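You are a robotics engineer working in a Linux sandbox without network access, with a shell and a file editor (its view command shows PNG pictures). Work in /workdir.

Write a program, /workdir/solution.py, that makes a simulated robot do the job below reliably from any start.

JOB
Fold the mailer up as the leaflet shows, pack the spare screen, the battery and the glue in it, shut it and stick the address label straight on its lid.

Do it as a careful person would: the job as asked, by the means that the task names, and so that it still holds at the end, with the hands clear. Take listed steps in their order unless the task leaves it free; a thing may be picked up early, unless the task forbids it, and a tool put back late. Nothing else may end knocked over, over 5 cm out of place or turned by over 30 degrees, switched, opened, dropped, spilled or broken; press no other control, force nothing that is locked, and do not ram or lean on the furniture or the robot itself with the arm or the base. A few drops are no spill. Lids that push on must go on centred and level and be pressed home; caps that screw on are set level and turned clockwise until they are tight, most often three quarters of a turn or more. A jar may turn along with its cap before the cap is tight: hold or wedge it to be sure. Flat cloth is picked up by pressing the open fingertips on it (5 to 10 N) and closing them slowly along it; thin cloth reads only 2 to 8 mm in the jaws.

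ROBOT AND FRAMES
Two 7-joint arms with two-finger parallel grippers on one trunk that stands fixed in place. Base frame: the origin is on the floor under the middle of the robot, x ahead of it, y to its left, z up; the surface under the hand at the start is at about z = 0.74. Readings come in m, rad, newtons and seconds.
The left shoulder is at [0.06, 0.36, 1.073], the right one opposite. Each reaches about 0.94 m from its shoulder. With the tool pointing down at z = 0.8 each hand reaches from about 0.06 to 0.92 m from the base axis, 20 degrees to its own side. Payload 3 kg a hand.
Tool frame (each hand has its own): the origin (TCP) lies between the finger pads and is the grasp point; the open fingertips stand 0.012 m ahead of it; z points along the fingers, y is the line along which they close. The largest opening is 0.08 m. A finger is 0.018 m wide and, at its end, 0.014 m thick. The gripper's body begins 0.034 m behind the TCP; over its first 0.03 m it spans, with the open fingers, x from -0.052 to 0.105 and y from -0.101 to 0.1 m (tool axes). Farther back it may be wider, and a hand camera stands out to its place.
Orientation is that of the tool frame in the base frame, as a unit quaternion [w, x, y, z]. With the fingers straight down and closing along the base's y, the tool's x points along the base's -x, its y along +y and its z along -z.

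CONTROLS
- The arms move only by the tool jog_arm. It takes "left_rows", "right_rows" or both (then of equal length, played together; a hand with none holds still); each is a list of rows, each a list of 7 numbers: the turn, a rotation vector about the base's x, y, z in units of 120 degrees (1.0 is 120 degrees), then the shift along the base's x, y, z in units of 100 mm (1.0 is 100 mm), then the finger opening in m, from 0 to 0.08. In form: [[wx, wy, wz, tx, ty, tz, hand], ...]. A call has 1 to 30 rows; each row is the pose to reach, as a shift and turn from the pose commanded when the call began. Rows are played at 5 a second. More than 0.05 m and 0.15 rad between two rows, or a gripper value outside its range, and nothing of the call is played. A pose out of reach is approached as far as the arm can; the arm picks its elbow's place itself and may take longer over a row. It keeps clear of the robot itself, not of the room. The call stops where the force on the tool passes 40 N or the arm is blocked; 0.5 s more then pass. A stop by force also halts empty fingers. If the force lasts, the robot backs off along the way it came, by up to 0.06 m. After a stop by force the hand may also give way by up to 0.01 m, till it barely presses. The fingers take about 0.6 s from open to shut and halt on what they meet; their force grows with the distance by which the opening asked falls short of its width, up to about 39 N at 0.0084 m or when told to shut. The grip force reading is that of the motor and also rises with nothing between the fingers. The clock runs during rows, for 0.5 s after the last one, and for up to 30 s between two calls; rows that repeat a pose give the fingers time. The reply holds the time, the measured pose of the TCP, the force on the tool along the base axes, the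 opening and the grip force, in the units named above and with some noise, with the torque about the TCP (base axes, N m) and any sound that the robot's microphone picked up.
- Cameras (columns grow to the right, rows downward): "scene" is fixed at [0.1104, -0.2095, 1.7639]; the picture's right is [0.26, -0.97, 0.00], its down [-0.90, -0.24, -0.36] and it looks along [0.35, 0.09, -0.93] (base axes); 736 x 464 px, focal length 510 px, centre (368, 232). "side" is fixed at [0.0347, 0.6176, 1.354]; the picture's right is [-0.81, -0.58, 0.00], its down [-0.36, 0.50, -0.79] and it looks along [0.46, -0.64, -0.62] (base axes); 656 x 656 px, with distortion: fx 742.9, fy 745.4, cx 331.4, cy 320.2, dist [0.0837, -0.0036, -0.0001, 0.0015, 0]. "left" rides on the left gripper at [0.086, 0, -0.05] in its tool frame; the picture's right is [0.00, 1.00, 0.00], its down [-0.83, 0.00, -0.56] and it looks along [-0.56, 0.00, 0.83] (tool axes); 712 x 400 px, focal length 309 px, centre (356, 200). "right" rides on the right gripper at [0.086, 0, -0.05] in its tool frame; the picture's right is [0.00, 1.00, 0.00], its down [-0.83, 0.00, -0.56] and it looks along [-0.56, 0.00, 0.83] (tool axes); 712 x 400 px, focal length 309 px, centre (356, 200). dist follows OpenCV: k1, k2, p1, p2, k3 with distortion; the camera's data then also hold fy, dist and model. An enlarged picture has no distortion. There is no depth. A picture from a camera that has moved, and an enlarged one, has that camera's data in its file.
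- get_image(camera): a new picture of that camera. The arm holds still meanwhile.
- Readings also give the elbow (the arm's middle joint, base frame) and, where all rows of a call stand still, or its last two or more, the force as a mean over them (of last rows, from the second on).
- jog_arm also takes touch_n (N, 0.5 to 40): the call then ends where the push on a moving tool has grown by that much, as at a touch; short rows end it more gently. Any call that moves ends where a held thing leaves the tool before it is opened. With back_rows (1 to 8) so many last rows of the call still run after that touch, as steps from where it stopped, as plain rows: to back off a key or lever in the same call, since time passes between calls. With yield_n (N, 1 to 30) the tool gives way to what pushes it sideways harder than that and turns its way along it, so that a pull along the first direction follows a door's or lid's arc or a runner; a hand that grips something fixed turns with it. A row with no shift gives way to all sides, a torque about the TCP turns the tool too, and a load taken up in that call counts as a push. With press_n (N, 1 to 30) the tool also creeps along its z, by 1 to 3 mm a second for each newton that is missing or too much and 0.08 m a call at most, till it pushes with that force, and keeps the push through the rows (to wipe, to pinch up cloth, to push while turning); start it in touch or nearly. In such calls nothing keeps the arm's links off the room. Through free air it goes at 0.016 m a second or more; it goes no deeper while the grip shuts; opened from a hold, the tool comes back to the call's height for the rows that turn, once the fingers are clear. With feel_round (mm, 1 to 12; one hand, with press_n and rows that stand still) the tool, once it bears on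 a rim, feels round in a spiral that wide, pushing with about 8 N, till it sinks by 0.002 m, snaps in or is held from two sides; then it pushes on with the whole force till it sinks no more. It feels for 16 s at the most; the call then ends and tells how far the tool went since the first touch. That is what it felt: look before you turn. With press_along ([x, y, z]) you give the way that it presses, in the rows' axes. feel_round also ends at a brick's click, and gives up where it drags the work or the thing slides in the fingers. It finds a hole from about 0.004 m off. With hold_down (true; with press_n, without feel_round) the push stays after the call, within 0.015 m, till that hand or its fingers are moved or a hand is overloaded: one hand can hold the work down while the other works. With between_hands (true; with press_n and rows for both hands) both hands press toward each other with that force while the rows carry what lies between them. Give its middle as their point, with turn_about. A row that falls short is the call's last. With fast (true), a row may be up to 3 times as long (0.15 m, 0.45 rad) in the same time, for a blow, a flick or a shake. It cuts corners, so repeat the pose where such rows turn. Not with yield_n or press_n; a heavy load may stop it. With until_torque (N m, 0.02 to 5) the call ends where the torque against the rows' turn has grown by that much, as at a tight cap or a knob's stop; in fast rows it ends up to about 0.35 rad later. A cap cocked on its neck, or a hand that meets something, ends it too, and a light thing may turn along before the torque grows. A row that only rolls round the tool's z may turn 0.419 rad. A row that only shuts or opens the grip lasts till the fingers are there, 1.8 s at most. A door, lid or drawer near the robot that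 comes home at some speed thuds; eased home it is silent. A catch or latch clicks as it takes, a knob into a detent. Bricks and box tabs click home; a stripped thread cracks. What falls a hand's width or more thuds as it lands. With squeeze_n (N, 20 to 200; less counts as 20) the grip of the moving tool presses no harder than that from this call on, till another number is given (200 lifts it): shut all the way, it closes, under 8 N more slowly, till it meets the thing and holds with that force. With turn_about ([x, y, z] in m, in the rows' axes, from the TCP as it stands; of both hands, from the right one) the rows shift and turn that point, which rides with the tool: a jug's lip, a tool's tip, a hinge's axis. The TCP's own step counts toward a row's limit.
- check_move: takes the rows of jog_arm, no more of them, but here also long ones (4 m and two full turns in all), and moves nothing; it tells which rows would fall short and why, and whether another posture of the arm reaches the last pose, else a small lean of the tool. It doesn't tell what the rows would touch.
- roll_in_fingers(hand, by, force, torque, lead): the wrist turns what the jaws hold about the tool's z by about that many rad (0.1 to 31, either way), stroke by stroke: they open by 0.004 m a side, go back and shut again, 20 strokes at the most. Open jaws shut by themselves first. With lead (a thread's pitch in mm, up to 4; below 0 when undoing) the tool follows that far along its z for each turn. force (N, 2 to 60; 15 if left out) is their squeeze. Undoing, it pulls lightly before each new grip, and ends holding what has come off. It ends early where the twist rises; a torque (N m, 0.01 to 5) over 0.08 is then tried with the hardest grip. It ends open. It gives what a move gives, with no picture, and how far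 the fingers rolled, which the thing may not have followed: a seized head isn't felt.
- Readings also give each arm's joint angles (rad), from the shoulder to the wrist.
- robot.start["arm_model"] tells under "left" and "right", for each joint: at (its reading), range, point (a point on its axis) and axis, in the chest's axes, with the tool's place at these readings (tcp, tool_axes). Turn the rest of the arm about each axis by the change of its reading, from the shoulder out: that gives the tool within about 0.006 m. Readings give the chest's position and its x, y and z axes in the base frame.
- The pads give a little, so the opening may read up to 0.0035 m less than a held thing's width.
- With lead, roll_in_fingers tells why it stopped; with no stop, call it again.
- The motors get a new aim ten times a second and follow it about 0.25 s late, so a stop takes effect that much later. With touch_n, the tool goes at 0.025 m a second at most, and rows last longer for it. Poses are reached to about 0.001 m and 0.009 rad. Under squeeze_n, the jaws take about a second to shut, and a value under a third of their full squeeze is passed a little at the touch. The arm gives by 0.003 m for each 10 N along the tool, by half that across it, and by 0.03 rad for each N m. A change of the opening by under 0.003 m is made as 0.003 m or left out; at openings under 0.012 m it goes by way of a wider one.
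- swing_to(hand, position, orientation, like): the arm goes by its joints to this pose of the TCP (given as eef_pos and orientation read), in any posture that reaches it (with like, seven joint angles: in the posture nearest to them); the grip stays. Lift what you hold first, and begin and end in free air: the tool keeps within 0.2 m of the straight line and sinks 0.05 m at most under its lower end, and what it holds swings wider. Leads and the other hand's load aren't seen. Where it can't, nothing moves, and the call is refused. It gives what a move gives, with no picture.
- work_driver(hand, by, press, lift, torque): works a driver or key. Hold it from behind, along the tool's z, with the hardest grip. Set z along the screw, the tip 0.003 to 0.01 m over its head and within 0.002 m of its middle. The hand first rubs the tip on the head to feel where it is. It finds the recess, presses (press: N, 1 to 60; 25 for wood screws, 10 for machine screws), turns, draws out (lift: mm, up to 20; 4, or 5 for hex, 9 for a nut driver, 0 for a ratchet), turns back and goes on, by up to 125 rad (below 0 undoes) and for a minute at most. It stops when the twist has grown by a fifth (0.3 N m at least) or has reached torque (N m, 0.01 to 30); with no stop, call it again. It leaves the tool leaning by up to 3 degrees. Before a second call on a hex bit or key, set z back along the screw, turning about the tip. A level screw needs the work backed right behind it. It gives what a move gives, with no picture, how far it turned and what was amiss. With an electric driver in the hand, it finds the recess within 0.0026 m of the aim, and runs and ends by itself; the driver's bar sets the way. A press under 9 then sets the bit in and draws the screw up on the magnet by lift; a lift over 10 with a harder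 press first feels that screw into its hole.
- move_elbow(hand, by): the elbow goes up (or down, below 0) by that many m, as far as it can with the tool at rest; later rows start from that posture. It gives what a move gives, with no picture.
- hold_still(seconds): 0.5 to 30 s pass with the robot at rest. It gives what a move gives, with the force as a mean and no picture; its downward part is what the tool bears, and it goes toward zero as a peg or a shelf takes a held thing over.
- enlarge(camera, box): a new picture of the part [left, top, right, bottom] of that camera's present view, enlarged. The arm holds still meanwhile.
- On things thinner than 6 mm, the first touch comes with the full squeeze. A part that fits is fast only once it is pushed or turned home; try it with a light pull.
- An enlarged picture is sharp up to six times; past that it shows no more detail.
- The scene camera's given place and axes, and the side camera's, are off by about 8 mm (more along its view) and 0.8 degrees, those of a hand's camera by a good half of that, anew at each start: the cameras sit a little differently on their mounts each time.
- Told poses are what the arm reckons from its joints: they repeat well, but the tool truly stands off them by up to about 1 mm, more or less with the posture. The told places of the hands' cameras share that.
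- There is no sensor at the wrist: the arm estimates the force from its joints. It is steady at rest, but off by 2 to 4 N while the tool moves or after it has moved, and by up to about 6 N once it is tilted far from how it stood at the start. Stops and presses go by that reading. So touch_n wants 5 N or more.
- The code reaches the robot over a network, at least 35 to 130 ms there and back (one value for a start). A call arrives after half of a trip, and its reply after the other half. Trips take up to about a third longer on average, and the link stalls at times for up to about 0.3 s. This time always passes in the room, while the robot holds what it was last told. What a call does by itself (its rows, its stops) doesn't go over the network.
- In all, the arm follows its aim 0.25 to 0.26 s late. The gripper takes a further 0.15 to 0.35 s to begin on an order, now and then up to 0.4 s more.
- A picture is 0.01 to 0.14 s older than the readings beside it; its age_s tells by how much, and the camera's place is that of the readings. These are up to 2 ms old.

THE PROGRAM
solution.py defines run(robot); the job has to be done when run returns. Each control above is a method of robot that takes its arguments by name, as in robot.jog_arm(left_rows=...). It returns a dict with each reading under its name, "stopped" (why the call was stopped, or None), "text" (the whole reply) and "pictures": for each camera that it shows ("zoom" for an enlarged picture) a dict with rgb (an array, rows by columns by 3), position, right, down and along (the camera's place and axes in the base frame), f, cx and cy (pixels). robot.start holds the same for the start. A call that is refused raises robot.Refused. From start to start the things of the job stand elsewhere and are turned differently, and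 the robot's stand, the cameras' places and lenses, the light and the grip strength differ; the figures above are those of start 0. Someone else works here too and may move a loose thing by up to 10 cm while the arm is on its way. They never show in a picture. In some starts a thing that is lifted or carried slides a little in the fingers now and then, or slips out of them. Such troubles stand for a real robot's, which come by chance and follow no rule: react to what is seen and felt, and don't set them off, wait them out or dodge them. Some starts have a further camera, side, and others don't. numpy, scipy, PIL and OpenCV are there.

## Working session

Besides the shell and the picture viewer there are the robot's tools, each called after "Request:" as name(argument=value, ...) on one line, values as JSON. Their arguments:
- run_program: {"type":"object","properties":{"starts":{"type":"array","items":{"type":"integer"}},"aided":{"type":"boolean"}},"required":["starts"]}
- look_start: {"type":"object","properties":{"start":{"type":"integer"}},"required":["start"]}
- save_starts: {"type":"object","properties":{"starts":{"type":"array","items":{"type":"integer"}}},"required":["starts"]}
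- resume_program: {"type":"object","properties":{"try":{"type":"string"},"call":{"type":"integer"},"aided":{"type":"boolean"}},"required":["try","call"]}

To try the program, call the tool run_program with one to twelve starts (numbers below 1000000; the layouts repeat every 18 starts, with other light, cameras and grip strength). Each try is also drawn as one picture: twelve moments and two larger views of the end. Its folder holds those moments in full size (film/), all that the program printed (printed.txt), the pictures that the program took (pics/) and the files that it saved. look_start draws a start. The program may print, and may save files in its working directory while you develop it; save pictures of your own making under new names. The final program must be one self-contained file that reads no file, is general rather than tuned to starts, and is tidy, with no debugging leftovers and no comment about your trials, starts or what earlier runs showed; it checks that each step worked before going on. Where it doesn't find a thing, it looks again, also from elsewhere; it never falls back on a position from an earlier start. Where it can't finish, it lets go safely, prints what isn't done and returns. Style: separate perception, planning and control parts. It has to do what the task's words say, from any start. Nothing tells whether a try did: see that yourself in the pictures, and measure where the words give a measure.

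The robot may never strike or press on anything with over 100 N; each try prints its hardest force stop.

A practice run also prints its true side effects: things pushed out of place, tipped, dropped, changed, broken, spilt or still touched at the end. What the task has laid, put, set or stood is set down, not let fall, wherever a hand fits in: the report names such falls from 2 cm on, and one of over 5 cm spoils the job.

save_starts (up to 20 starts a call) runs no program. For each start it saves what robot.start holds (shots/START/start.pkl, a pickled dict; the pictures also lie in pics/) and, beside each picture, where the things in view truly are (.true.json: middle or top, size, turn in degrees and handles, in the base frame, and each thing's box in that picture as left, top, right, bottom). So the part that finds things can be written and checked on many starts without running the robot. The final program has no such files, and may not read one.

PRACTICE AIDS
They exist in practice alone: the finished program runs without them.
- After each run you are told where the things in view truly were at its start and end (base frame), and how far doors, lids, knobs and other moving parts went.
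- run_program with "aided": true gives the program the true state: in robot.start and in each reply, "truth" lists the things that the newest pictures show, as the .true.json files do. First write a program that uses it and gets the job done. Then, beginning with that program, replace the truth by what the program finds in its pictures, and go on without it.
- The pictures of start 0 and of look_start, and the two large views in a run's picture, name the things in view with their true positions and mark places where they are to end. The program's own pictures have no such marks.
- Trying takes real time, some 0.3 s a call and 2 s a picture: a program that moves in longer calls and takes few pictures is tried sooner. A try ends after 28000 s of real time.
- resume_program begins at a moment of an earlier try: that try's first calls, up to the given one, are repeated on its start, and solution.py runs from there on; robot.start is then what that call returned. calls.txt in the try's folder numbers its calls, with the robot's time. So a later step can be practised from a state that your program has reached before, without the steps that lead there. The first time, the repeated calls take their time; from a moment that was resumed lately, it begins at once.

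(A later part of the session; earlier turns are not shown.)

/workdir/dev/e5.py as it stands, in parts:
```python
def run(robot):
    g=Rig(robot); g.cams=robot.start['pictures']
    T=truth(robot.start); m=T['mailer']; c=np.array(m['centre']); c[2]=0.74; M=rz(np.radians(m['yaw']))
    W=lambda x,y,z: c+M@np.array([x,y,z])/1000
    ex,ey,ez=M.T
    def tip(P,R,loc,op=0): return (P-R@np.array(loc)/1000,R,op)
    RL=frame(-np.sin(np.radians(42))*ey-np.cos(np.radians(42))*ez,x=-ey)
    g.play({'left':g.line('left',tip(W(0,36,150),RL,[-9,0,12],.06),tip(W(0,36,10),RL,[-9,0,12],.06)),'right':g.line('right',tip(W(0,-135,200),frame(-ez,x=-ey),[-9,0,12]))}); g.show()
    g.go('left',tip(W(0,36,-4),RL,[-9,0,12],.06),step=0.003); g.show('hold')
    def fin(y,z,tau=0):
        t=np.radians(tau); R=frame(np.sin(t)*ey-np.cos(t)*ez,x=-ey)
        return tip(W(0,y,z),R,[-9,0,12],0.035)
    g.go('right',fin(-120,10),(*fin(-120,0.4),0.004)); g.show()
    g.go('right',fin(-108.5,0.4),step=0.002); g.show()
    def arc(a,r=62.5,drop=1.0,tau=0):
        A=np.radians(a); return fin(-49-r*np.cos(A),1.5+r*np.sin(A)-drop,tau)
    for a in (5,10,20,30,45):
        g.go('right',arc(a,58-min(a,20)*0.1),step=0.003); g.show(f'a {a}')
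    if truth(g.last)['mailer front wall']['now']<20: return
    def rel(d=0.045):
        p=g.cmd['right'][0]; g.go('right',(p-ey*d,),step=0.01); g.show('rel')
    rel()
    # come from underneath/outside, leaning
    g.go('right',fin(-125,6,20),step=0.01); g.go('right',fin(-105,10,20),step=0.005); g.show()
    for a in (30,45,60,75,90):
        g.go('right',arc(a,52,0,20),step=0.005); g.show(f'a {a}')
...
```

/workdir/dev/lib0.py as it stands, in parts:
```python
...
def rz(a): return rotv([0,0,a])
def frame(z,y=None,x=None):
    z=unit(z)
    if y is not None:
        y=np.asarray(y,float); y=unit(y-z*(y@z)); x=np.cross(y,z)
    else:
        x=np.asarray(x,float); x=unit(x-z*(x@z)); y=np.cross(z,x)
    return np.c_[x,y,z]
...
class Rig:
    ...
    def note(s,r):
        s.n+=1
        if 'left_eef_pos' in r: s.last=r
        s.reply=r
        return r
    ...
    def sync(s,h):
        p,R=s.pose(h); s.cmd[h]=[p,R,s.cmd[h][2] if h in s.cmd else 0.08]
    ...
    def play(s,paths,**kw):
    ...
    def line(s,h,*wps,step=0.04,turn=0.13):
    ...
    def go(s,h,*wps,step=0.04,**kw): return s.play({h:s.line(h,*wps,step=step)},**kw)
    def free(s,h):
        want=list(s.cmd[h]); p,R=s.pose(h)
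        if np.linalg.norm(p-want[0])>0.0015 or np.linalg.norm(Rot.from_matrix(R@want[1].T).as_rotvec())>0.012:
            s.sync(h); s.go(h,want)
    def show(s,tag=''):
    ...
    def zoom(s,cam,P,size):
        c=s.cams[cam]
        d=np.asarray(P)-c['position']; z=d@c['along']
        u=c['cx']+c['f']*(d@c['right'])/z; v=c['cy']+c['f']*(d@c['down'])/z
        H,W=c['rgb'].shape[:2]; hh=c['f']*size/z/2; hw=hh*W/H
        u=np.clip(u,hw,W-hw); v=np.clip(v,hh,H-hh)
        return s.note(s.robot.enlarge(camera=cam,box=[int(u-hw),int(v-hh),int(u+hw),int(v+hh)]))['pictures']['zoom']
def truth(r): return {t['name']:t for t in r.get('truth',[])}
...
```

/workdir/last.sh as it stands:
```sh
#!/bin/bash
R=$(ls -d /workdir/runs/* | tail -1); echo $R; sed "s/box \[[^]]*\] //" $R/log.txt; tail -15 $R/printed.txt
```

Request:
run_program(starts=[1], aided=true)

```text
start 1: the program ran to its end; ended at 15 s after 9 calls; force stops 1, the hardest at 40 N; side effects: order mailer is still touched; picture: runs/012_start1/film.png
truly, at the start (base frame, m): mailer middle [0.484, -0.069, 0.741], turned -106.0 degrees; spare screen middle [0.687, 0.115, 0.748], turned 41.0 degrees; mailer inside top [0.488, -0.07, 0.743], turned -106.0 degrees; battery middle [0.476, 0.242, 0.748], turned 47.0 degrees; glue middle [0.771, 0.228, 0.749], turned 178.0 degrees; address label middle [0.508, -0.504, 0.815], turned -70.0 degrees; mailer left inner wall middle [0.538, 0.115, 0.741], turned to -0.0 degrees (shut 90.0, open 0.0); mailer left wall top middle [0.528, 0.081, 0.741], turned to -0.0 degrees (shut 90.0, open 0.0); mailer left outer wall middle [0.518, 0.047, 0.741], turned to -0.0 degrees (shut 90.0, open 0.0); mailer left front ear middle [0.437, 0.056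, 0.741], turned to -0.0 degrees (shut 90.0, open 0.0); mailer right wall top middle [0.44, -0.219, 0.741], turned to -0.0 degrees (shut 90.0, open 0.0); mailer right back ear middle [0.531, -0.194, 0.741], turned to 0.0 degrees (shut 90.0, open 0.0); mailer right inner wall middle [0.43, -0.253, 0.741], turned to -0.0 degrees (shut 90.0, open 0.0); mailer right outer wall middle [0.45, -0.185, 0.741], turned to -0.0 degrees (shut 90.0, open 0.0); mailer left back ear middle [0.591, 0.01, 0.741], turned to 0.0 degrees (shut 90.0, open 0.0); mailer right lid wing middle [0.61, -0.211, 0.741], turned to 0.0 degrees (shut 90.0, open 0.0)
truly, at the end (base frame, m): mailer middle [0.488, -0.071, 0.741], turned -106.0 degrees; spare screen middle [0.687, 0.115, 0.748], turned 41.0 degrees; mailer inside top [0.492, -0.072, 0.743], turned -106.0 degrees; battery middle [0.476, 0.242, 0.748], turned 47.0 degrees; glue middle [0.771, 0.228, 0.749], turned 178.0 degrees; address label middle [0.508, -0.504, 0.815], turned -70.0 degrees; mailer back wall middle [0.567, -0.093, 0.741], turned to -0.0 degrees (shut 90.0, open 0.0); mailer front wall middle [0.41, -0.049, 0.742], turned to 0.0 degrees (shut 90.0, open 0.0); mailer left back ear middle [0.594, 0.009, 0.742], turned to 0.0 degrees (shut 90.0, open 0.0); mailer right back ear middle [0.536, -0.195, 0.742], turned to 0.0 degrees (shut 90.0, open 0.0); mailer left front ear middle [0.44, 0.053, 0.742], turned to 0.0 degrees (shut 90.0, open 0.0); mailer right front ear middle [0.382, -0.151, 0.742], turned to 0.0 degrees (shut 90.0, open 0.0); mailer left outer wall middle [0.521, 0.045, 0.742], turned to 0.1 degrees (shut 90.0, open 0.0); mailer right outer wall middle [0.455, -0.187, 0.742], turned to 0.0 degrees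 (shut 90.0, open 0.0); mailer lid middle [0.643, -0.115, 0.742], turned to 0.0 degrees (shut 90.0, open 0.0); mailer left wall top middle [0.531, 0.08, 0.742], turned to -0.0 degrees (shut 90.0, open 0.0)
truly, parts that move: mailer left inner wall turns from 90 (shut) to 0 (open) degrees: -0 at the start, -0 to -0 on the way, -0 at the end; mailer left wall top turns from 90 (shut) to 0 (open) degrees: -0 at the start, -0 to -0 on the way, -0 at the end; mailer left outer wall turns from 90 (shut) to 0 (open) degrees: -0 at the start, -0 to 0.1 on the way, 0.1 at the end; mailer left front ear turns from 90 (shut) to 0 (open) degrees: -0 at the start, -0 to -0 on the way, 0 at the end; mailer right wall top turns from 90 (shut) to 0 (open) degrees: -0 at the start, -0 to -0 on the way, -0 at the end; mailer right back ear turns from 90 (shut) to 0 (open) degrees: 0 at the start, 0 to 0 on the way, 0 at the end; mailer right inner wall turns from 90 (shut) to 0 (open) degrees: -0 at the start, -0 to -0 on the way, -0 at the end; mailer right outer wall turns from 90 (shut) to 0 (open) degrees: -0 at the start, -0 to -0 on the way, 0 at the end
```

```bash
cd /workdir; ./last.sh
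```

```text
/workdir/runs/012_start1
#1 t=3.0  | l e0.2/0.2 F1,1,1 | r e0.4/0.3 F0,-0,1 | -106.0 tilt 0 
#2 t=4.6 hold | l e6.6/0.1 F-3,5,17 | r e0.4/0.3 F0,-0,1 | -106.0 tilt 0 
#3 t=6.8  | l e6.6/0.1 F-2,5,18 | r e0.2/0.3 F1,0,1 | -106.0 tilt 0 
STOP 4 stopped in row 6 (left hand): the force on the tool passed its limit at 40 N (the readings are from after the stop); the commanded pose is now the measured one
#4 t=8.5  | l e7.3/0.2 F1,-0,2 | r e0.0/0.0 F0,0,0 | -106.0 tilt 0 
     > stops so far: 1, the hardest at 40 N
     > stopped in row 6 (left hand): the force on the tool passed its limit at 40 N (the readings are from after the stop); the commanded pose is now the mea
#5 t=9.7 a 5 | l e7.3/0.2 F1,-1,1 | r e0.6/0.3 F-0,0,-0 | -106.0 tilt 0 
     > stops so far: 1, the hardest at 40 N
#6 t=10.7 a 10 | l e7.3/0.2 F1,-1,1 | r e0.7/0.3 F0,0,-1 | -106.0 tilt 0 
     > stops so far: 1, the hardest at 40 N
#7 t=12.1 a 20 | l e7.3/0.2 F1,-1,1 | r e0.4/0.3 F0,1,-0 | -106.0 tilt 0 
     > stops so far: 1, the hardest at 40 N
#8 t=13.5 a 30 | l e7.3/0.2 F1,-1,1 | r e0.6/0.3 F0,1,-1 | -106.0 tilt 0 
     > stops so far: 1, the hardest at 40 N
#9 t=15.1 a 45 | l e7.3/0.2 F1,-1,1 | r e0.8/0.3 F-0,0,0 | -106.0 tilt 0 
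     > stops so far: 1, the hardest at 40 N
```

```bash
cd /workdir; python3 - <<'E'
s=open('dev/e5.py').read()
a=s.index("    RL=frame("); b=s.index("    def fin(")
s=s[:a]+"""    RL=frame(-ez,x=ey)
    g.go('right',(W(150,-150,250),frame(-ez,x=-ey),0.035))
    g.go('left',(W(0,100,200),frame(-ez,x=-ex),0.06),(W(0,35,150),RL),(W(0,35,17),RL)); g.show()
    g.play({'left':[g.cmd['left']]*6},press_n=15,hold_down=True); g.show('hold')
    g.go('right',tip(W(0,-125,60),frame(-ez,x=-ey),[-9,0,12],0.035)); g.show()
"""+s[b:]
s=s.replace("fin(-108.5,0.4)","fin(-110.5,0.4)").replace("58-min(a,20)*0.1","60.5-min(a,20)*0.15")
open('dev/e5.py','w').write(s)
E
cat dev/lib0.py dev/e5.py > solution.py
```

```text
(no output)
```

Request:
run_program(starts=[1], aided=true)

```text
start 1: the program ran to its end; ended at 22 s after 12 calls; force stops 0; side effects: order mailer is still touched; picture: runs/013_start1/film.png
truly, at the start (base frame, m): mailer middle [0.484, -0.069, 0.741], turned -106.0 degrees; spare screen middle [0.687, 0.115, 0.748], turned 41.0 degrees; mailer inside top [0.488, -0.07, 0.743], turned -106.0 degrees; battery middle [0.476, 0.242, 0.748], turned 47.0 degrees; glue middle [0.771, 0.228, 0.749], turned 178.0 degrees; address label middle [0.508, -0.504, 0.815], turned -70.0 degrees; mailer left inner wall middle [0.538, 0.115, 0.741], turned to -0.0 degrees (shut 90.0, open 0.0); mailer left wall top middle [0.528, 0.081, 0.741], turned to -0.0 degrees (shut 90.0, open 0.0); mailer left outer wall middle [0.518, 0.047, 0.741], turned to -0.0 degrees (shut 90.0, open 0.0); mailer left front ear middle [0.437, 0.056, 0.741], turned to -0.0 degrees (shut 90.0, open 0.0); mailer right wall top middle [0.44, -0.219, 0.741], turned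 to -0.0 degrees (shut 90.0, open 0.0); mailer right back ear middle [0.531, -0.194, 0.741], turned to 0.0 degrees (shut 90.0, open 0.0); mailer right inner wall middle [0.43, -0.253, 0.741], turned to -0.0 degrees (shut 90.0, open 0.0); mailer right outer wall middle [0.45, -0.185, 0.741], turned to -0.0 degrees (shut 90.0, open 0.0); mailer left back ear middle [0.591, 0.01, 0.741], turned to 0.0 degrees (shut 90.0, open 0.0); mailer right lid wing middle [0.61, -0.211, 0.741], turned to 0.0 degrees (shut 90.0, open 0.0)
truly, at the end (base frame, m): mailer middle [0.485, -0.07, 0.741], turned -106.0 degrees; spare screen middle [0.687, 0.115, 0.748], turned 41.0 degrees; mailer inside top [0.489, -0.071, 0.743], turned -106.0 degrees; battery middle [0.476, 0.242, 0.748], turned 47.0 degrees; glue middle [0.771, 0.228, 0.749], turned 178.0 degrees; address label middle [0.508, -0.504, 0.815], turned -70.0 degrees; mailer back wall middle [0.563, -0.093, 0.741], turned to 0.0 degrees (shut 90.0, open 0.0); mailer front wall middle [0.407, -0.047, 0.742], turned to -0.0 degrees (shut 90.0, open 0.0); mailer left back ear middle [0.592, 0.01, 0.742], turned to 0.0 degrees (shut 90.0, open 0.0); mailer right back ear middle [0.531, -0.194, 0.742], turned to 0.0 degrees (shut 90.0, open 0.0); mailer left outer wall middle [0.519, 0.046, 0.741], turned to 0.0 degrees (shut 90.0, open 0.0); mailer right outer wall middle [0.45, -0.186, 0.742], turned to 0.0 degrees (shut 90.0, open 0.0); mailer lid middle [0.64, -0.115, 0.742], turned to -0.0 degrees (shut 90.0, open 0.0); mailer left front ear middle [0.438, 0.055, 0.742], turned to 0.0 degrees (shut 90.0, open 0.0); mailer right front ear middle [0.378, -0.149, 0.742], turned to 0.0 degrees (shut 90.0, open 0.0); mailer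 left wall top middle [0.529, 0.081, 0.742], turned to -0.0 degrees (shut 90.0, open 0.0)
truly, parts that move: mailer left inner wall turns from 90 (shut) to 0 (open) degrees: -0 at the start, -0 to -0 on the way, -0 at the end; mailer left wall top turns from 90 (shut) to 0 (open) degrees: -0 at the start, -0 to -0 on the way, -0 at the end; mailer left outer wall turns from 90 (shut) to 0 (open) degrees: -0 at the start, -0 to -0 on the way, 0 at the end; mailer left front ear turns from 90 (shut) to 0 (open) degrees: -0 at the start, -0 to -0 on the way, 0 at the end; mailer right wall top turns from 90 (shut) to 0 (open) degrees: -0 at the start, -0 to -0 on the way, -0 at the end; mailer right back ear turns from 90 (shut) to 0 (open) degrees: 0 at the start, 0 to 0 on the way, 0 at the end; mailer right inner wall turns from 90 (shut) to 0 (open) degrees: -0 at the start, -0 to -0 on the way, -0 at the end; mailer right outer wall turns from 90 (shut) to 0 (open) degrees: -0 at the start, -0 to -0 on the way, 0 at the end
```

```bash
cd /workdir; ./last.sh
```

```text
/workdir/runs/013_start1
#3 t=9.5  | l e0.5/0.4 F2,1,0 | r e0.3/0.2 F1,-0,0 | -106.0 tilt 0 
#4 t=11.3 hold | l e1.7/0.2 F-3,4,13 | r e0.4/0.3 F1,-0,0 | -106.0 tilt 0 
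#5 t=12.3  | l e1.9/0.2 F-2,4,15 | r e161.0/0.3 F2,0,1 | -106.0 tilt 0 
     > right hand out of reach, approached as far as the arm can: row 2 (row 2: the arm would meet the other arm; short by 0.005 m and 0.0 rad)
#6 t=13.1  | l e1.8/0.3 F-1,4,14 | r e210.3/0.3 F2,-0,1 | -106.0 tilt 0 
     > right hand out of reach, approached as far as the arm can: row 1 (row 1: the arm would meet the other arm; short by 0.025 m and 0.0 rad)
#7 t=14.1  | l e1.8/0.3 F-1,4,14 | r e211.3/0.3 F1,-0,1 | -106.0 tilt 0 
     > right hand out of reach, approached as far as the arm can: row 2 (row 2: the arm would meet the other arm; short by 0.004 m and 0.0 rad)
#8 t=16.9 a 5 | l e1.8/0.3 F-1,3,15 | r e210.9/0.1 F0,-1,0 | -106.0 tilt 0 
#9 t=17.9 a 10 | l e1.8/0.3 F-1,3,14 | r e210.7/0.2 F1,-0,-1 | -106.0 tilt 0 
#10 t=19.3 a 20 | l e1.8/0.3 F-1,3,15 | r e210.7/0.2 F0,-1,-1 | -106.0 tilt 0 
#11 t=20.7 a 30 | l e1.8/0.3 F-1,3,15 | r e210.6/0.2 F0,-1,-0 | -106.0 tilt 0 
#12 t=22.4 a 45 | l e1.8/0.3 F-1,3,14 | r e210.8/0.2 F-0,-0,0 | -106.0 tilt 0 
```

```bash
cd /workdir; cat > dev/e6.py <<'E'
def run(robot):
    g=Rig(robot); g.cams=robot.start['pictures']
    T=truth(robot.start); m=T['mailer']; c=np.array(m['centre']); c[2]=0.74; M=rz(np.radians(m['yaw']))
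    W=lambda x,y,z: c+M@np.array([x,y,z])/1000
    ex,ey,ez=M.T
    h='right'
    g.go('left',([0.45,0.35,1.0],))
    def ori(phi):   # lean toward +y by phi; u = tool axis toward the inner finger
        t=np.radians(phi); z=-np.sin(t)*ey-np.cos(t)*ez; u=np.cos(t)*ey-np.sin(t)*ez
        return frame(z,x=ex),z,u
    def pose(phi,op,ypiv,zpiv):
        R,z,u=ori(phi); return (W(30,ypiv,zpiv)-0.012*z-(op/2+0.014)*u,R,op)
    g.go(h,pose(0,0.08,-23.5,100),pose(-1,0.08,-23.5,8)); g.show()
    g.go(h,pose(-1,0.08,-23.5,-2),step=0.003); g.show('press')
    op=0.08; 
    for phi,op in ((-1,0.075),(3,0.075),(6,0.072),(10,0.072),(14,0.069),(18,0.069),(22,0.066),(26,0.066),(30,0.063)):
        g.play({h:g.line(h,pose(phi,op,-23.5-(0.08-op)*500,-2),turn=0.03)+[pose(phi,op,-23.5-(0.08-op)*500,-2)]*2}); g.show(f'{phi} {op} {g.last[h+"_opening"]} {g.last[h+"_gripper_force"]}')
    g.zoom('side',W(0,-50,40),0.3)
    p,R,_=g.cmd[h]
    g.go(h,(p,R,0.08),(p,R,0.08),(p,R,0.08)); g.show('open')
    g.go(h,(p+[0,0,0.1],)); g.show('up')
E
cat dev/lib0.py dev/e6.py > solution.py
```

```text
(no output)
```

Request:
run_program(starts=[1], aided=true)

```text
start 1: the program ran to its end; ended at 24 s after 15 calls; force stops 1, the hardest at 40 N; side effects: none; picture: runs/014_start1/film.png
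truly, at the start (base frame, m): mailer middle [0.484, -0.069, 0.741], turned -106.0 degrees; spare screen middle [0.687, 0.115, 0.748], turned 41.0 degrees; mailer inside top [0.488, -0.07, 0.743], turned -106.0 degrees; battery middle [0.476, 0.242, 0.748], turned 47.0 degrees; glue middle [0.771, 0.228, 0.749], turned 178.0 degrees; address label middle [0.508, -0.504, 0.815], turned -70.0 degrees; mailer left inner wall middle [0.538, 0.115, 0.741], turned to -0.0 degrees (shut 90.0, open 0.0); mailer left wall top middle [0.528, 0.081, 0.741], turned to -0.0 degrees (shut 90.0, open 0.0); mailer left outer wall middle [0.518, 0.047, 0.741], turned to -0.0 degrees (shut 90.0, open 0.0); mailer left front ear middle [0.437, 0.056, 0.741], turned to -0.0 degrees (shut 90.0, open 0.0); mailer right wall top middle [0.44, -0.219, 0.741], turned to -0.0 degrees (shut 90.0, open 0.0); mailer right back ear middle [0.531, -0.194, 0.741], turned to 0.0 degrees (shut 90.0, open 0.0); mailer right inner wall middle [0.43, -0.253, 0.741], turned to -0.0 degrees (shut 90.0, open 0.0); mailer right outer wall middle [0.45, -0.185, 0.741], turned to -0.0 degrees (shut 90.0, open 0.0); mailer left back ear middle [0.591, 0.01, 0.741], turned to 0.0 degrees (shut 90.0, open 0.0); mailer right lid wing middle [0.61, -0.211, 0.741], turned to 0.0 degrees (shut 90.0, open 0.0)
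truly, at the end (base frame, m): mailer middle [0.492, -0.07, 0.742], turned -106.0 degrees; spare screen middle [0.687, 0.115, 0.748], turned 41.0 degrees; mailer inside top [0.496, -0.071, 0.743], turned -106.0 degrees; battery middle [0.476, 0.242, 0.748], turned 47.0 degrees; glue middle [0.771, 0.228, 0.749], turned 178.0 degrees; address label middle [0.508, -0.504, 0.815], turned -70.0 degrees; mailer front wall middle [0.414, -0.047, 0.742], turned to 0.3 degrees (shut 90.0, open 0.0); mailer right front ear middle [0.385, -0.15, 0.742], turned to 0.1 degrees (shut 90.0, open 0.0); mailer right outer wall middle [0.458, -0.186, 0.742], turned to 0.2 degrees (shut 90.0, open 0.0); mailer left front ear middle [0.445, 0.054, 0.742], turned to 0.0 degrees (shut 90.0, open 0.0); mailer right wall top middle [0.448, -0.221, 0.742], turned to -0.1 degrees (shut 90.0, open 0.0); mailer back wall middle [0.57, -0.093, 0.742], turned to 0.0 degrees (shut 90.0, open 0.0); mailer left outer wall middle [0.526, 0.046, 0.742], turned to 0.0 degrees (shut 90.0, open 0.0); mailer right back ear middle [0.539, -0.195, 0.742], turned to 0.0 degrees (shut 90.0, open 0.0); mailer right inner wall middle [0.438, -0.254, 0.742], turned to -0.1 degrees (shut 90.0, open 0.0); mailer left wall top middle [0.536, 0.08, 0.742], turned to -0.0 degrees (shut 90.0, open 0.0)
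truly, parts that move: mailer left inner wall turns from 90 (shut) to 0 (open) degrees: -0 at the start, -0 to -0 on the way, -0 at the end; mailer left wall top turns from 90 (shut) to 0 (open) degrees: -0 at the start, -0 to -0 on the way, -0 at the end; mailer left outer wall turns from 90 (shut) to 0 (open) degrees: -0 at the start, -0 to 0.1 on the way, 0 at the end; mailer left front ear turns from 90 (shut) to 0 (open) degrees: -0 at the start, -0 to -0 on the way, 0 at the end; mailer right wall top turns from 90 (shut) to 0 (open) degrees: -0 at the start, -0.1 to -0 on the way, -0.1 at the end; mailer right back ear turns from 90 (shut) to 0 (open) degrees: 0 at the start, 0 to 0 on the way, 0 at the end; mailer right inner wall turns from 90 (shut) to 0 (open) degrees: -0 at the start, -0.1 to -0 on the way, -0.1 at the end; mailer right outer wall turns from 90 (shut) to 0 (open) degrees: -0 at the start, -0 to 0.4 on the way, 0.2 at the end
```

```bash
cd /workdir; ./last.sh
```

```text
/workdir/runs/014_start1
#2 t=4.8  | l e0.5/0.0 F2,0,0 | r e1.0/0.2 F1,0,1 | -106.0 tilt 0 
#3 t=6.2 press | l e0.4/0.0 F2,1,0 | r e4.8/0.8 F-1,-0,12 | -106.0 tilt 0 
#4 t=7.8 -1 0.075 0.0762 5.0 | l e0.5/0.0 F2,1,0 | r e5.0/0.9 F-1,-3,14 | -107.0 tilt 0 
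#5 t=9.3 3 0.075 0.0758 4.2 | l e0.5/0.0 F2,1,0 | r e4.2/1.1 F-2,0,9 | -107.0 tilt 0 F=5
#6 t=10.7 6 0.072 0.0737 7.1 | l e0.5/0.0 F2,1,0 | r e3.8/0.9 F-3,0,10 | -107.0 tilt 0 F=8
#7 t=12.3 10 0.072 0.0731 5.4 | l e0.5/0.0 F2,1,0 | r e3.8/1.1 F-1,-0,8 | -107.0 tilt 0 F=14
STOP 8 stopped in row 3 (right hand): the force on the tool passed its limit at 40 N (the readings are from after the stop); the commanded pose is now the measured one
#8 t=13.4 14 0.069 0.0691 0.1 | l e0.5/0.0 F2,1,0 | r e0.0/0.0 F1,1,0 | -106.0 tilt 0 
     > stops so far: 1, the hardest at 40 N
     > stopped in row 3 (right hand): the force on the tool passed its limit at 40 N (the readings are from after the stop); the commanded pose is now the me
#9 t=15.4 18 0.069 0.0683 0.0 | l e0.5/0.0 F2,1,0 | r e3.6/0.8 F-3,1,12 | -106.0 tilt 0 
     > stops so far: 1, the hardest at 40 N
#10 t=17.0 22 0.066 0.0649 0.1 | l e0.5/0.0 F2,0,0 | r e4.0/0.4 F1,-3,11 | -106.0 tilt 0 
     > stops so far: 1, the hardest at 40 N
#11 t=18.6 26 0.066 0.0647 0.0 | l e0.5/0.0 F2,1,0 | r e3.9/0.6 F-0,-3,10 | -106.0 tilt 0 
     > stops so far: 1, the hardest at 40 N
#12 t=20.1 30 0.063 0.0647 0.0 | l e0.5/0.0 F1,0,0 | r e4.5/0.7 F-0,-2,13 | -106.0 tilt 0 
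     > stops so far: 1, the hardest at 40 N
#14 t=22.7 open | l e0.4/0.0 F1,0,0 | r e8.1/1.3 F-2,1,10 | -106.0 tilt 0 
     > stops so far: 1, the hardest at 40 N
#15 t=23.8 up | l e0.6/0.0 F2,0,-1 | r e0.9/0.2 F0,0,-0 | -106.0 tilt 0 
     > stops so far: 1, the hardest at 40 N
```

```bash
cd /workdir; cat > dev/e6.py <<'E'
def run(robot):
    g=Rig(robot); g.cams=robot.start['pictures']
    def locate():
        nonlocal c,M,ex,ey,ez
        m=truth(g.last)['mailer']; c=np.array(m['centre']); c[2]=0.74; M=rz(np.radians(m['yaw'])); ex,ey,ez=M.T
    c=M=ex=ey=ez=None; locate()
    W=lambda x,y,z: c+M@np.array([x,y,z])/1000
    h='right'
    g.go('left',([0.45,0.35,1.0],))
    def ori(phi):   # lean toward +y by phi; u = tool axis toward the inner finger
        t=np.radians(phi); z=-np.sin(t)*ey-np.cos(t)*ez; u=np.cos(t)*ey-np.sin(t)*ez
        return frame(z,x=ex),z,u
    def pose(phi,op,ypiv,zpiv):
        R,z,u=ori(phi); return (W(30,ypiv,zpiv)-0.012*z-(op/2+0.014)*u,R,op)
    # bring the pad to the edge unloaded, then press, then squeeze
    y0=-114.5+66+14
    g.go(h,pose(0,0.066,y0-4,100),pose(-2,0.066,y0-4,8)); g.go(h,pose(-2,0.066,y0-4,3.4),step=0.003); g.go(h,pose(-2,0.066,y0+1,3.4),step=0.002); g.show()
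    g.go(h,pose(-1,0.066,y0+1,-3),step=0.002); g.show('press')
    g.play({h:[(*g.cmd[h][:2],0.062)]*4}); g.show(f'{g.last[h+"_opening"]} {g.last[h+"_gripper_force"]}')
    for phi in (4,8,14,20,26,32,38):
        g.play({h:g.line(h,pose(phi,0.062,y0-1,-3),turn=0.03)}); g.show(f'{phi} {g.last[h+"_opening"]} {g.last[h+"_gripper_force"]}')
    g.zoom('side',W(0,-50,40),0.3)
    p,R,_=g.cmd[h]
    g.go(h,(p+[0,0,0.006],),step=0.002); g.show('unload')
    p,R,_=g.cmd[h]
    g.go(h,(p,R,0.08),(p,R,0.08),(p,R,0.08)); g.show('open')
    g.go(h,(p+[0,0,0.1],)); g.show('up')
    if truth(g.last)['mailer front wall']['now']<15: return
    def grip(th,op,r=52,dz=0):
        R,z,u=ori(th-90); return (W(30,-49,1.5+dz)-r/1000*z,R,op)
    for goal in (70,90,110,125,125):
        locate(); th=truth(g.last)['mailer front wall']['now']; t0=max(th,54)
        g.go(h,grip(t0,0.06,110)); g.go(h,grip(t0,0.06,56),step=0.01); g.show('at')
        g.play({h:[grip(t0,0,56)]*6}); g.show('grip')
        g.play({h:g.line(h,*[grip(a,0,56) for a in np.linspace(t0,goal,14)[1:]])}); g.show(f'goal {goal}')
        if goal==125 and th>90: g.note(robot.hold_still(seconds=10))
        g.play({h:g.line(h,*[grip(a,0,56) for a in np.linspace(goal,goal-15,4)[1:]])}); g.show(f'back')
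        g.play({h:[grip(goal-15,0.06,56)]*5}); g.show('open')
        g.go(h,grip(goal-15,0.06,110))
    g.note(robot.hold_still(seconds=20)); g.show('20 s')
E
cat dev/lib0.py dev/e6.py > solution.py
```

```text
(no output)
```

Request:
run_program(starts=[1], aided=true)

```text
start 1: the program ran to its end; ended at 24 s after 17 calls; force stops 0; side effects: none; picture: runs/015_start1/film.png
truly, at the start (base frame, m): mailer middle [0.484, -0.069, 0.741], turned -106.0 degrees; spare screen middle [0.687, 0.115, 0.748], turned 41.0 degrees; mailer inside top [0.488, -0.07, 0.743], turned -106.0 degrees; battery middle [0.476, 0.242, 0.748], turned 47.0 degrees; glue middle [0.771, 0.228, 0.749], turned 178.0 degrees; address label middle [0.508, -0.504, 0.815], turned -70.0 degrees; mailer left inner wall middle [0.538, 0.115, 0.741], turned to -0.0 degrees (shut 90.0, open 0.0); mailer left wall top middle [0.528, 0.081, 0.741], turned to -0.0 degrees (shut 90.0, open 0.0); mailer left outer wall middle [0.518, 0.047, 0.741], turned to -0.0 degrees (shut 90.0, open 0.0); mailer left front ear middle [0.437, 0.056, 0.741], turned to -0.0 degrees (shut 90.0, open 0.0); mailer right wall top middle [0.44, -0.219, 0.741], turned to -0.0 degrees (shut 90.0, open 0.0); mailer right back ear middle [0.531, -0.194, 0.741], turned to 0.0 degrees (shut 90.0, open 0.0); mailer right inner wall middle [0.43, -0.253, 0.741], turned to -0.0 degrees (shut 90.0, open 0.0); mailer right outer wall middle [0.45, -0.185, 0.741], turned to -0.0 degrees (shut 90.0, open 0.0); mailer left back ear middle [0.591, 0.01, 0.741], turned to 0.0 degrees (shut 90.0, open 0.0); mailer right lid wing middle [0.61, -0.211, 0.741], turned to 0.0 degrees (shut 90.0, open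 0.0)
truly, at the end (base frame, m): mailer middle [0.491, -0.07, 0.742], turned -106.0 degrees; spare screen middle [0.687, 0.115, 0.748], turned 41.0 degrees; mailer inside top [0.495, -0.071, 0.743], turned -106.0 degrees; battery middle [0.476, 0.242, 0.748], turned 47.0 degrees; glue middle [0.771, 0.228, 0.749], turned 178.0 degrees; address label middle [0.508, -0.504, 0.815], turned -70.0 degrees; mailer front wall middle [0.413, -0.047, 0.742], turned to 0.4 degrees (shut 90.0, open 0.0); mailer right front ear middle [0.384, -0.15, 0.742], turned to 0.0 degrees (shut 90.0, open 0.0); mailer right outer wall middle [0.457, -0.186, 0.742], turned to 0.3 degrees (shut 90.0, open 0.0); mailer left front ear middle [0.444, 0.054, 0.742], turned to 0.0 degrees (shut 90.0, open 0.0); mailer right wall top middle [0.447, -0.221, 0.742], turned to -0.0 degrees (shut 90.0, open 0.0); mailer back wall middle [0.569, -0.093, 0.742], turned to -0.0 degrees (shut 90.0, open 0.0); mailer left outer wall middle [0.525, 0.046, 0.742], turned to 0.2 degrees (shut 90.0, open 0.0); mailer right back ear middle [0.538, -0.195, 0.742], turned to 0.2 degrees (shut 90.0, open 0.0); mailer right inner wall middle [0.437, -0.254, 0.742], turned to -0.0 degrees (shut 90.0, open 0.0); mailer left wall top middle [0.535, 0.08, 0.742], turned to -0.0 degrees (shut 90.0, open 0.0)
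truly, parts that move: mailer left inner wall turns from 90 (shut) to 0 (open) degrees: -0 at the start, -0 to -0 on the way, -0 at the end; mailer left wall top turns from 90 (shut) to 0 (open) degrees: -0 at the start, -0 to -0 on the way, -0 at the end; mailer left outer wall turns from 90 (shut) to 0 (open) degrees: -0 at the start, -0 to 0.2 on the way, 0.2 at the end; mailer left front ear turns from 90 (shut) to 0 (open) degrees: -0 at the start, -0 to -0 on the way, 0 at the end; mailer right wall top turns from 90 (shut) to 0 (open) degrees: -0 at the start, -0 to -0 on the way, -0 at the end; mailer right back ear turns from 90 (shut) to 0 (open) degrees: 0 at the start, 0 to 0.2 on the way, 0.2 at the end; mailer right inner wall turns from 90 (shut) to 0 (open) degrees: -0 at the start, -0 to -0 on the way, -0 at the end; mailer right outer wall turns from 90 (shut) to 0 (open) degrees: -0 at the start, -0 to 0.3 on the way, 0.3 at the end
```

```bash
cd /workdir; ./last.sh | sed 's/| l e[^|]*//'
```

```text
/workdir/runs/015_start1
#4 t=7.0  | r e0.5/0.2 F-0,1,1 | -106.0 tilt 0 
#5 t=8.1 press | r e5.9/0.7 F-5,-2,17 | -106.0 tilt 0 
#6 t=10.0 0.0649 10.3 | r e5.8/1.0 F-4,-2,16 | -107.0 tilt 0 
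#7 t=11.2 4 0.0634 5.1 | r e5.4/1.0 F-5,-0,12 | -107.0 tilt 0 F=5
#8 t=12.4 8 0.0634 4.8 | r e4.8/1.0 F-2,1,10 | -107.0 tilt 0 F=10
#9 t=13.8 14 0.0615 0.1 | r e4.7/1.1 F-1,1,12 | -107.0 tilt 0 
#10 t=15.2 20 0.0615 0.1 | r e4.4/1.0 F-2,-1,13 | -107.0 tilt 0 
#11 t=16.5 26 0.0613 0.2 | r e4.8/1.0 F-1,0,11 | -107.0 tilt 0 
#12 t=17.9 32 0.0611 0.2 | r e4.9/0.6 F-1,-0,12 | -107.0 tilt 0 
#13 t=19.3 38 0.0609 0.0 | r e4.7/0.8 F-2,0,13 | -107.0 tilt 0 
#15 t=20.6 unload | r e1.2/0.4 F2,-1,2 | -107.0 tilt 0 
#16 t=22.2 open | r e3.6/0.3 F-5,-0,16 | -106.0 tilt 0 
#17 t=23.4 up | r e0.3/0.2 F0,-0,-1 | -106.0 tilt 0 
```

```bash
cd /workdir; cat > dev/e7.py <<'E'
def run(robot):
    g=Rig(robot); g.cams=robot.start['pictures']
    def locate():
        nonlocal c,M,ex,ey,ez
        m=truth(g.last)['mailer']; c=np.array(m['centre']); c[2]=0.74; M=rz(np.radians(m['yaw'])); ex,ey,ez=M.T
    c=M=ex=ey=ez=None; locate()
    W=lambda x,y,z: c+M@np.array([x,y,z])/1000
    h='left'
    def tip(P,R,loc,op=0): return (P-R@np.array(loc)/1000,R,op)
    def fin(y,z,tau=0):
        t=np.radians(tau); R=frame(np.sin(t)*ey-np.cos(t)*ez,x=-ey)
        return tip(W(0,y,z),R,[-9,0,12],0.035)
    g.play({'right':g.line('right',(W(0,170,150),frame(-ez,x=-ey),0.06),(W(0,170,17),)),'left':g.line('left',fin(-125,150),fin(-122,10))}); g.show()
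    g.play({'right':[g.cmd['right']]*6},press_n=18,hold_down=True); g.show('hold')
    locate()
    g.go(h,fin(-120,0.4),step=0.004); g.go(h,fin(-110,0.4),step=0.002); g.show()
    def arc(a,r,drop=1.0,tau=0):
        A=np.radians(a); return fin(-49-r*np.cos(A),1.5+r*np.sin(A)-drop,tau)
    for a in (5,10,20,30,45,60,70):
        g.go(h,arc(a,60-min(a,20)*0.1),step=0.003); g.show(f'a {a}')
    p=g.cmd[h][0]; g.go(h,(p-ey*0.05,),step=0.01); g.show('rel')
    g.go(h,(p-ey*0.05+[0,0,0.1],))
    g.sync('right'); g.go('right',(W(0,170,100),),(W(250,170,250),)); g.free('right')
    if truth(g.last)['mailer front wall']['now']<15: return
    def ori(phi):
        t=np.radians(phi); z=-np.sin(t)*ey-np.cos(t)*ez; u=np.cos(t)*ey-np.sin(t)*ez
        return frame(z,x=-ex),z,u
    def grip(th,op,r=52,dz=0):
        R,z,u=ori(th-90); return (W(-30,-49,1.5+dz)-r/1000*z,R,op)
    for goal in (90,110,125,125.1):
        locate(); th=truth(g.last)['mailer front wall']['now']; t0=max(th,54)
        g.go(h,grip(t0,0.06,130)); g.go(h,grip(t0,0.06,56),step=0.01); g.show('at')
        g.play({h:[grip(t0,0,56)]*6}); g.show('grip')
        g.play({h:g.line(h,*[grip(a,0,56) for a in np.linspace(t0,goal,14)[1:]])}); g.show(f'goal {goal}')
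        if goal==125.1: g.note(robot.hold_still(seconds=10))
        g.play({h:g.line(h,*[grip(a,0,56) for a in np.linspace(goal,goal-20,4)[1:]])})
        g.play({h:[grip(goal-20,0.06,56)]*5}); g.show('open')
        g.go(h,grip(goal-20,0.06,130))
    g.note(robot.hold_still(seconds=20)); g.show('20 s')
E
cat dev/lib0.py dev/e7.py > solution.py
```

```text
(no output)
```

Request:
run_program(starts=[1], aided=true)

```text
start 1: the program ran to its end; ended at 24 s after 15 calls; force stops 0; side effects: none; picture: runs/016_start1/film.png
truly, at the start (base frame, m): mailer middle [0.484, -0.069, 0.741], turned -106.0 degrees; spare screen middle [0.687, 0.115, 0.748], turned 41.0 degrees; mailer inside top [0.488, -0.07, 0.743], turned -106.0 degrees; battery middle [0.476, 0.242, 0.748], turned 47.0 degrees; glue middle [0.771, 0.228, 0.749], turned 178.0 degrees; address label middle [0.508, -0.504, 0.815], turned -70.0 degrees; mailer left inner wall middle [0.538, 0.115, 0.741], turned to -0.0 degrees (shut 90.0, open 0.0); mailer left wall top middle [0.528, 0.081, 0.741], turned to -0.0 degrees (shut 90.0, open 0.0); mailer left outer wall middle [0.518, 0.047, 0.741], turned to -0.0 degrees (shut 90.0, open 0.0); mailer left front ear middle [0.437, 0.056, 0.741], turned to -0.0 degrees (shut 90.0, open 0.0); mailer right wall top middle [0.44, -0.219, 0.741], turned to -0.0 degrees (shut 90.0, open 0.0); mailer right back ear middle [0.531, -0.194, 0.741], turned to 0.0 degrees (shut 90.0, open 0.0); mailer right inner wall middle [0.43, -0.253, 0.741], turned to -0.0 degrees (shut 90.0, open 0.0); mailer right outer wall middle [0.45, -0.185, 0.741], turned to -0.0 degrees (shut 90.0, open 0.0); mailer left back ear middle [0.591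, 0.01, 0.741], turned to 0.0 degrees (shut 90.0, open 0.0); mailer right lid wing middle [0.61, -0.211, 0.741], turned to 0.0 degrees (shut 90.0, open 0.0)
truly, at the end (base frame, m): mailer middle [0.486, -0.07, 0.742], turned -106.0 degrees; spare screen middle [0.687, 0.115, 0.748], turned 41.0 degrees; mailer inside top [0.49, -0.071, 0.743], turned -106.0 degrees; battery middle [0.476, 0.242, 0.748], turned 47.0 degrees; glue middle [0.771, 0.228, 0.749], turned 178.0 degrees; address label middle [0.508, -0.504, 0.815], turned -70.0 degrees; mailer front wall middle [0.408, -0.047, 0.742], turned to 0.7 degrees (shut 90.0, open 0.0); mailer right front ear middle [0.38, -0.149, 0.742], turned to 0.0 degrees (shut 90.0, open 0.0); mailer left front ear middle [0.44, 0.055, 0.742], turned to -0.0 degrees (shut 90.0, open 0.0); mailer right outer wall middle [0.452, -0.186, 0.742], turned to -0.0 degrees (shut 90.0, open 0.0); mailer left outer wall middle [0.52, 0.047, 0.742], turned to 0.0 degrees (shut 90.0, open 0.0); label feeder middle [0.546, -0.49, 0.777], turned -70.0 degrees; mailer right wall top middle [0.442, -0.22, 0.742], turned to 0.0 degrees (shut 90.0, open 0.0); mailer left wall top middle [0.531, 0.081, 0.742], turned to -0.0 degrees (shut 90.0, open 0.0); mailer back wall middle [0.565, -0.093, 0.742], turned to -0.2 degrees (shut 90.0, open 0.0); mailer right inner wall middle [0.432, -0.254, 0.742], turned to 0.0 degrees (shut 90.0, open 0.0)
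truly, parts that move: mailer left inner wall turns from 90 (shut) to 0 (open) degrees: -0 at the start, -0 to -0 on the way, -0 at the end; mailer left wall top turns from 90 (shut) to 0 (open) degrees: -0 at the start, -0 to -0 on the way, -0 at the end; mailer left outer wall turns from 90 (shut) to 0 (open) degrees: -0 at the start, -0 to -0 on the way, 0 at the end; mailer left front ear turns from 90 (shut) to 0 (open) degrees: -0 at the start, -0 to -0 on the way, -0 at the end; mailer right wall top turns from 90 (shut) to 0 (open) degrees: -0 at the start, -0 to -0 on the way, 0 at the end; mailer right back ear turns from 90 (shut) to 0 (open) degrees: 0 at the start, 0 to 0.1 on the way, 0.1 at the end; mailer right inner wall turns from 90 (shut) to 0 (open) degrees: -0 at the start, -0 to -0 on the way, 0 at the end; mailer right outer wall turns from 90 (shut) to 0 (open) degrees: -0 at the start, -0 to -0 on the way, -0 at the end
```

```bash
cd /workdir; ./last.sh 
```

```text
/workdir/runs/016_start1
#1 t=3.0  | l e1.3/0.2 F1,1,-0 | r e0.7/0.3 F-0,0,1 | -106.0 tilt 0 
#2 t=4.8 hold | l e0.9/0.2 F2,1,-1 | r e1.9/0.3 F-5,-1,18 | -106.0 tilt 0 
#4 t=7.5  | l e2.1/0.3 F-4,3,2 | r e2.3/0.4 F-1,-1,16 | -106.0 tilt 0 
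#5 t=8.5 a 5 | l e3.0/0.3 F-5,3,0 | r e3.4/0.4 F-2,-2,19 | -106.0 tilt 1 B=1 LID=1
#6 t=9.5 a 10 | l e3.4/0.4 F-4,2,0 | r e3.8/0.4 F-0,-2,18 | -106.0 tilt 3 B=1 LID=2
#7 t=10.9 a 20 | l e0.6/0.2 F0,2,-1 | r e4.8/0.5 F3,-1,18 | -106.0 tilt 0 F=1
#8 t=12.3 a 30 | l e0.7/0.2 F2,0,-1 | r e4.8/0.5 F3,-1,18 | -106.0 tilt 0 F=1
#9 t=14.1 a 45 | l e0.0/0.2 F0,2,-0 | r e4.7/0.5 F3,-2,18 | -106.0 tilt 0 F=1
#10 t=15.9 a 60 | l e0.3/0.2 F2,1,-0 | r e4.7/0.5 F2,-1,18 | -106.0 tilt 0 F=1
#11 t=17.4 a 70 | l e0.8/0.2 F1,2,1 | r e4.7/0.4 F3,-2,18 | -106.0 tilt 0 F=1
#12 t=19.0 rel | l e0.4/0.2 F2,1,0 | r e4.7/0.4 F3,-1,18 | -106.0 tilt 0 F=1
```

```bash
cd /workdir; cat > dev/e8.py <<'E'
def run(robot):
    g=Rig(robot); g.cams=robot.start['pictures']
    def locate():
        nonlocal c,M,ex,ey,ez
        m=truth(g.last)['mailer']; c=np.array(m['centre']); c[2]=0.74; M=rz(np.radians(m['yaw'])); ex,ey,ez=M.T
    c=M=ex=ey=ez=None; locate()
    W=lambda x,y,z: c+M@np.array([x,y,z])/1000
    h='right'
    g.go('left',([0.45,0.35,1.0],))
    def ori(phi):
        t=np.radians(phi); z=-np.sin(t)*ey-np.cos(t)*ez; u=np.cos(t)*ey-np.sin(t)*ez
        return frame(z,x=ex),z,u
    def pose(phi,op,ypiv,zpiv,ask=None):
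        R,z,u=ori(phi); return (W(30,ypiv,zpiv)-0.012*z-(op/2+0.014)*u,R,op if ask is None else ask)
    for op,sq in ((0.068,0.006),(0.074,0.008)):
        locate()
        y0=-114.5+op*1000+14
        g.go(h,pose(0,op,y0-4,100),pose(-2,op,y0-4,8)); g.go(h,pose(-2,op,y0-4,3.4),step=0.003); g.go(h,pose(-2,op,y0+0.5,3.4),step=0.002); g.show()
        g.go(h,pose(-1,op,y0,-4),step=0.003); g.show('press')
        path=[pose(-1,op,y0,-4,op-sq)]*3+[pose(phi,op-0.002,y0-1,-4,op-sq) for phi in (6,14,22,30,38)]
        g.play({h:path}); g.show(f'{g.last[h+"_opening"]} {g.last[h+"_gripper_force"]}')
        g.zoom('side',W(0,-50,40),0.3)
        p,R,o=g.cmd[h]
        g.go(h,(p+[0,0,0.012],),step=0.004); g.show('unload')
        p,R,_=g.cmd[h]
        g.go(h,(p,R,0.08),(p,R,0.08),(p,R,0.08)); g.show('open')
        g.go(h,(p+[0,0,0.1],)); g.show('up'); g.free(h)
        if truth(g.last)['mailer front wall']['now']>15: break
    else: return
    def grip(th,op,r=52,dz=0):
        R,z,u=ori(th-90); return (W(30,-49,1.5+dz)-r/1000*z,R,op)
    for goal in (70,90,110,125,125.1):
        locate(); th=truth(g.last)['mailer front wall']['now']; t0=max(th,54)
        g.go(h,grip(t0,0.08,130)); g.go(h,grip(t0,0.08,56),step=0.01); g.show('at')
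        g.play({h:[grip(t0,0,56)]*6}); g.show('grip')
        g.play({h:g.line(h,*[grip(a,0,56) for a in np.linspace(t0,goal,14)[1:]])}); g.show(f'goal {goal}')
        if goal==125.1: g.note(robot.hold_still(seconds=10))
        g.play({h:g.line(h,*[grip(a,0,56) for a in np.linspace(goal,goal-15,4)[1:]])})
        g.play({h:[grip(goal-15,0.06,56)]*5}); g.show('open')
        g.go(h,grip(goal-15,0.06,130))
    g.note(robot.hold_still(seconds=20)); g.show('20 s')
E
cat dev/lib0.py dev/e8.py > solution.py
```

```text
(no output)
```

Request:
run_program(starts=[1], aided=true)

```text
start 1: the program ran to its end; ended at 27 s after 19 calls; force stops 0; side effects: none; picture: runs/017_start1/film.png
truly, at the start (base frame, m): mailer middle [0.484, -0.069, 0.741], turned -106.0 degrees; spare screen middle [0.687, 0.115, 0.748], turned 41.0 degrees; mailer inside top [0.488, -0.07, 0.743], turned -106.0 degrees; battery middle [0.476, 0.242, 0.748], turned 47.0 degrees; glue middle [0.771, 0.228, 0.749], turned 178.0 degrees; address label middle [0.508, -0.504, 0.815], turned -70.0 degrees; mailer left inner wall middle [0.538, 0.115, 0.741], turned to -0.0 degrees (shut 90.0, open 0.0); mailer left wall top middle [0.528, 0.081, 0.741], turned to -0.0 degrees (shut 90.0, open 0.0); mailer left outer wall middle [0.518, 0.047, 0.741], turned to -0.0 degrees (shut 90.0, open 0.0); mailer left front ear middle [0.437, 0.056, 0.741], turned to -0.0 degrees (shut 90.0, open 0.0); mailer right wall top middle [0.44, -0.219, 0.741], turned to -0.0 degrees (shut 90.0, open 0.0); mailer right back ear middle [0.531, -0.194, 0.741], turned to 0.0 degrees (shut 90.0, open 0.0); mailer right inner wall middle [0.43, -0.253, 0.741], turned to -0.0 degrees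 (shut 90.0, open 0.0); mailer right outer wall middle [0.45, -0.185, 0.741], turned to -0.0 degrees (shut 90.0, open 0.0); mailer left back ear middle [0.591, 0.01, 0.741], turned to 0.0 degrees (shut 90.0, open 0.0); mailer right lid wing middle [0.61, -0.211, 0.741], turned to 0.0 degrees (shut 90.0, open 0.0)
truly, at the end (base frame, m): mailer middle [0.493, -0.072, 0.742], turned -107.0 degrees; spare screen middle [0.687, 0.115, 0.748], turned 41.0 degrees; mailer inside top [0.496, -0.073, 0.743], turned -107.0 degrees; battery middle [0.476, 0.242, 0.748], turned 47.0 degrees; glue middle [0.771, 0.228, 0.749], turned 178.0 degrees; address label middle [0.508, -0.504, 0.815], turned -70.0 degrees; mailer front wall middle [0.415, -0.049, 0.742], turned to 0.5 degrees (shut 90.0, open 0.0); mailer right front ear middle [0.386, -0.151, 0.742], turned to 0.1 degrees (shut 90.0, open 0.0); mailer right outer wall middle [0.458, -0.188, 0.742], turned to 0.4 degrees (shut 90.0, open 0.0); mailer left front ear middle [0.446, 0.053, 0.742], turned to 0.0 degrees (shut 90.0, open 0.0); mailer right wall top middle [0.448, -0.222, 0.742], turned to -0.0 degrees (shut 90.0, open 0.0); mailer back wall middle [0.571, -0.095, 0.742], turned to -0.0 degrees (shut 90.0, open 0.0); mailer right back ear middle [0.539, -0.197, 0.742], turned to 0.0 degrees (shut 90.0, open 0.0); mailer left outer wall middle [0.527, 0.044, 0.742], turned to 0.0 degrees (shut 90.0, open 0.0); mailer right inner wall middle [0.438, -0.256, 0.742], turned to -0.0 degrees (shut 90.0, open 0.0); mailer left wall top middle [0.537, 0.078, 0.742], turned to -0.0 degrees (shut 90.0, open 0.0)
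truly, parts that move: mailer left inner wall turns from 90 (shut) to 0 (open) degrees: -0 at the start, -0 to -0 on the way, -0 at the end; mailer left wall top turns from 90 (shut) to 0 (open) degrees: -0 at the start, -0 to -0 on the way, -0 at the end; mailer left outer wall turns from 90 (shut) to 0 (open) degrees: -0 at the start, -0 to 0.1 on the way, 0 at the end; mailer left front ear turns from 90 (shut) to 0 (open) degrees: -0 at the start, -0 to -0 on the way, 0 at the end; mailer right wall top turns from 90 (shut) to 0 (open) degrees: -0 at the start, -0 to -0 on the way, -0 at the end; mailer right back ear turns from 90 (shut) to 0 (open) degrees: 0 at the start, 0 to 0 on the way, 0 at the end; mailer right inner wall turns from 90 (shut) to 0 (open) degrees: -0 at the start, -0 to -0 on the way, -0 at the end; mailer right outer wall turns from 90 (shut) to 0 (open) degrees: -0 at the start, -0 to 0.5 on the way, 0.4 at the end
```

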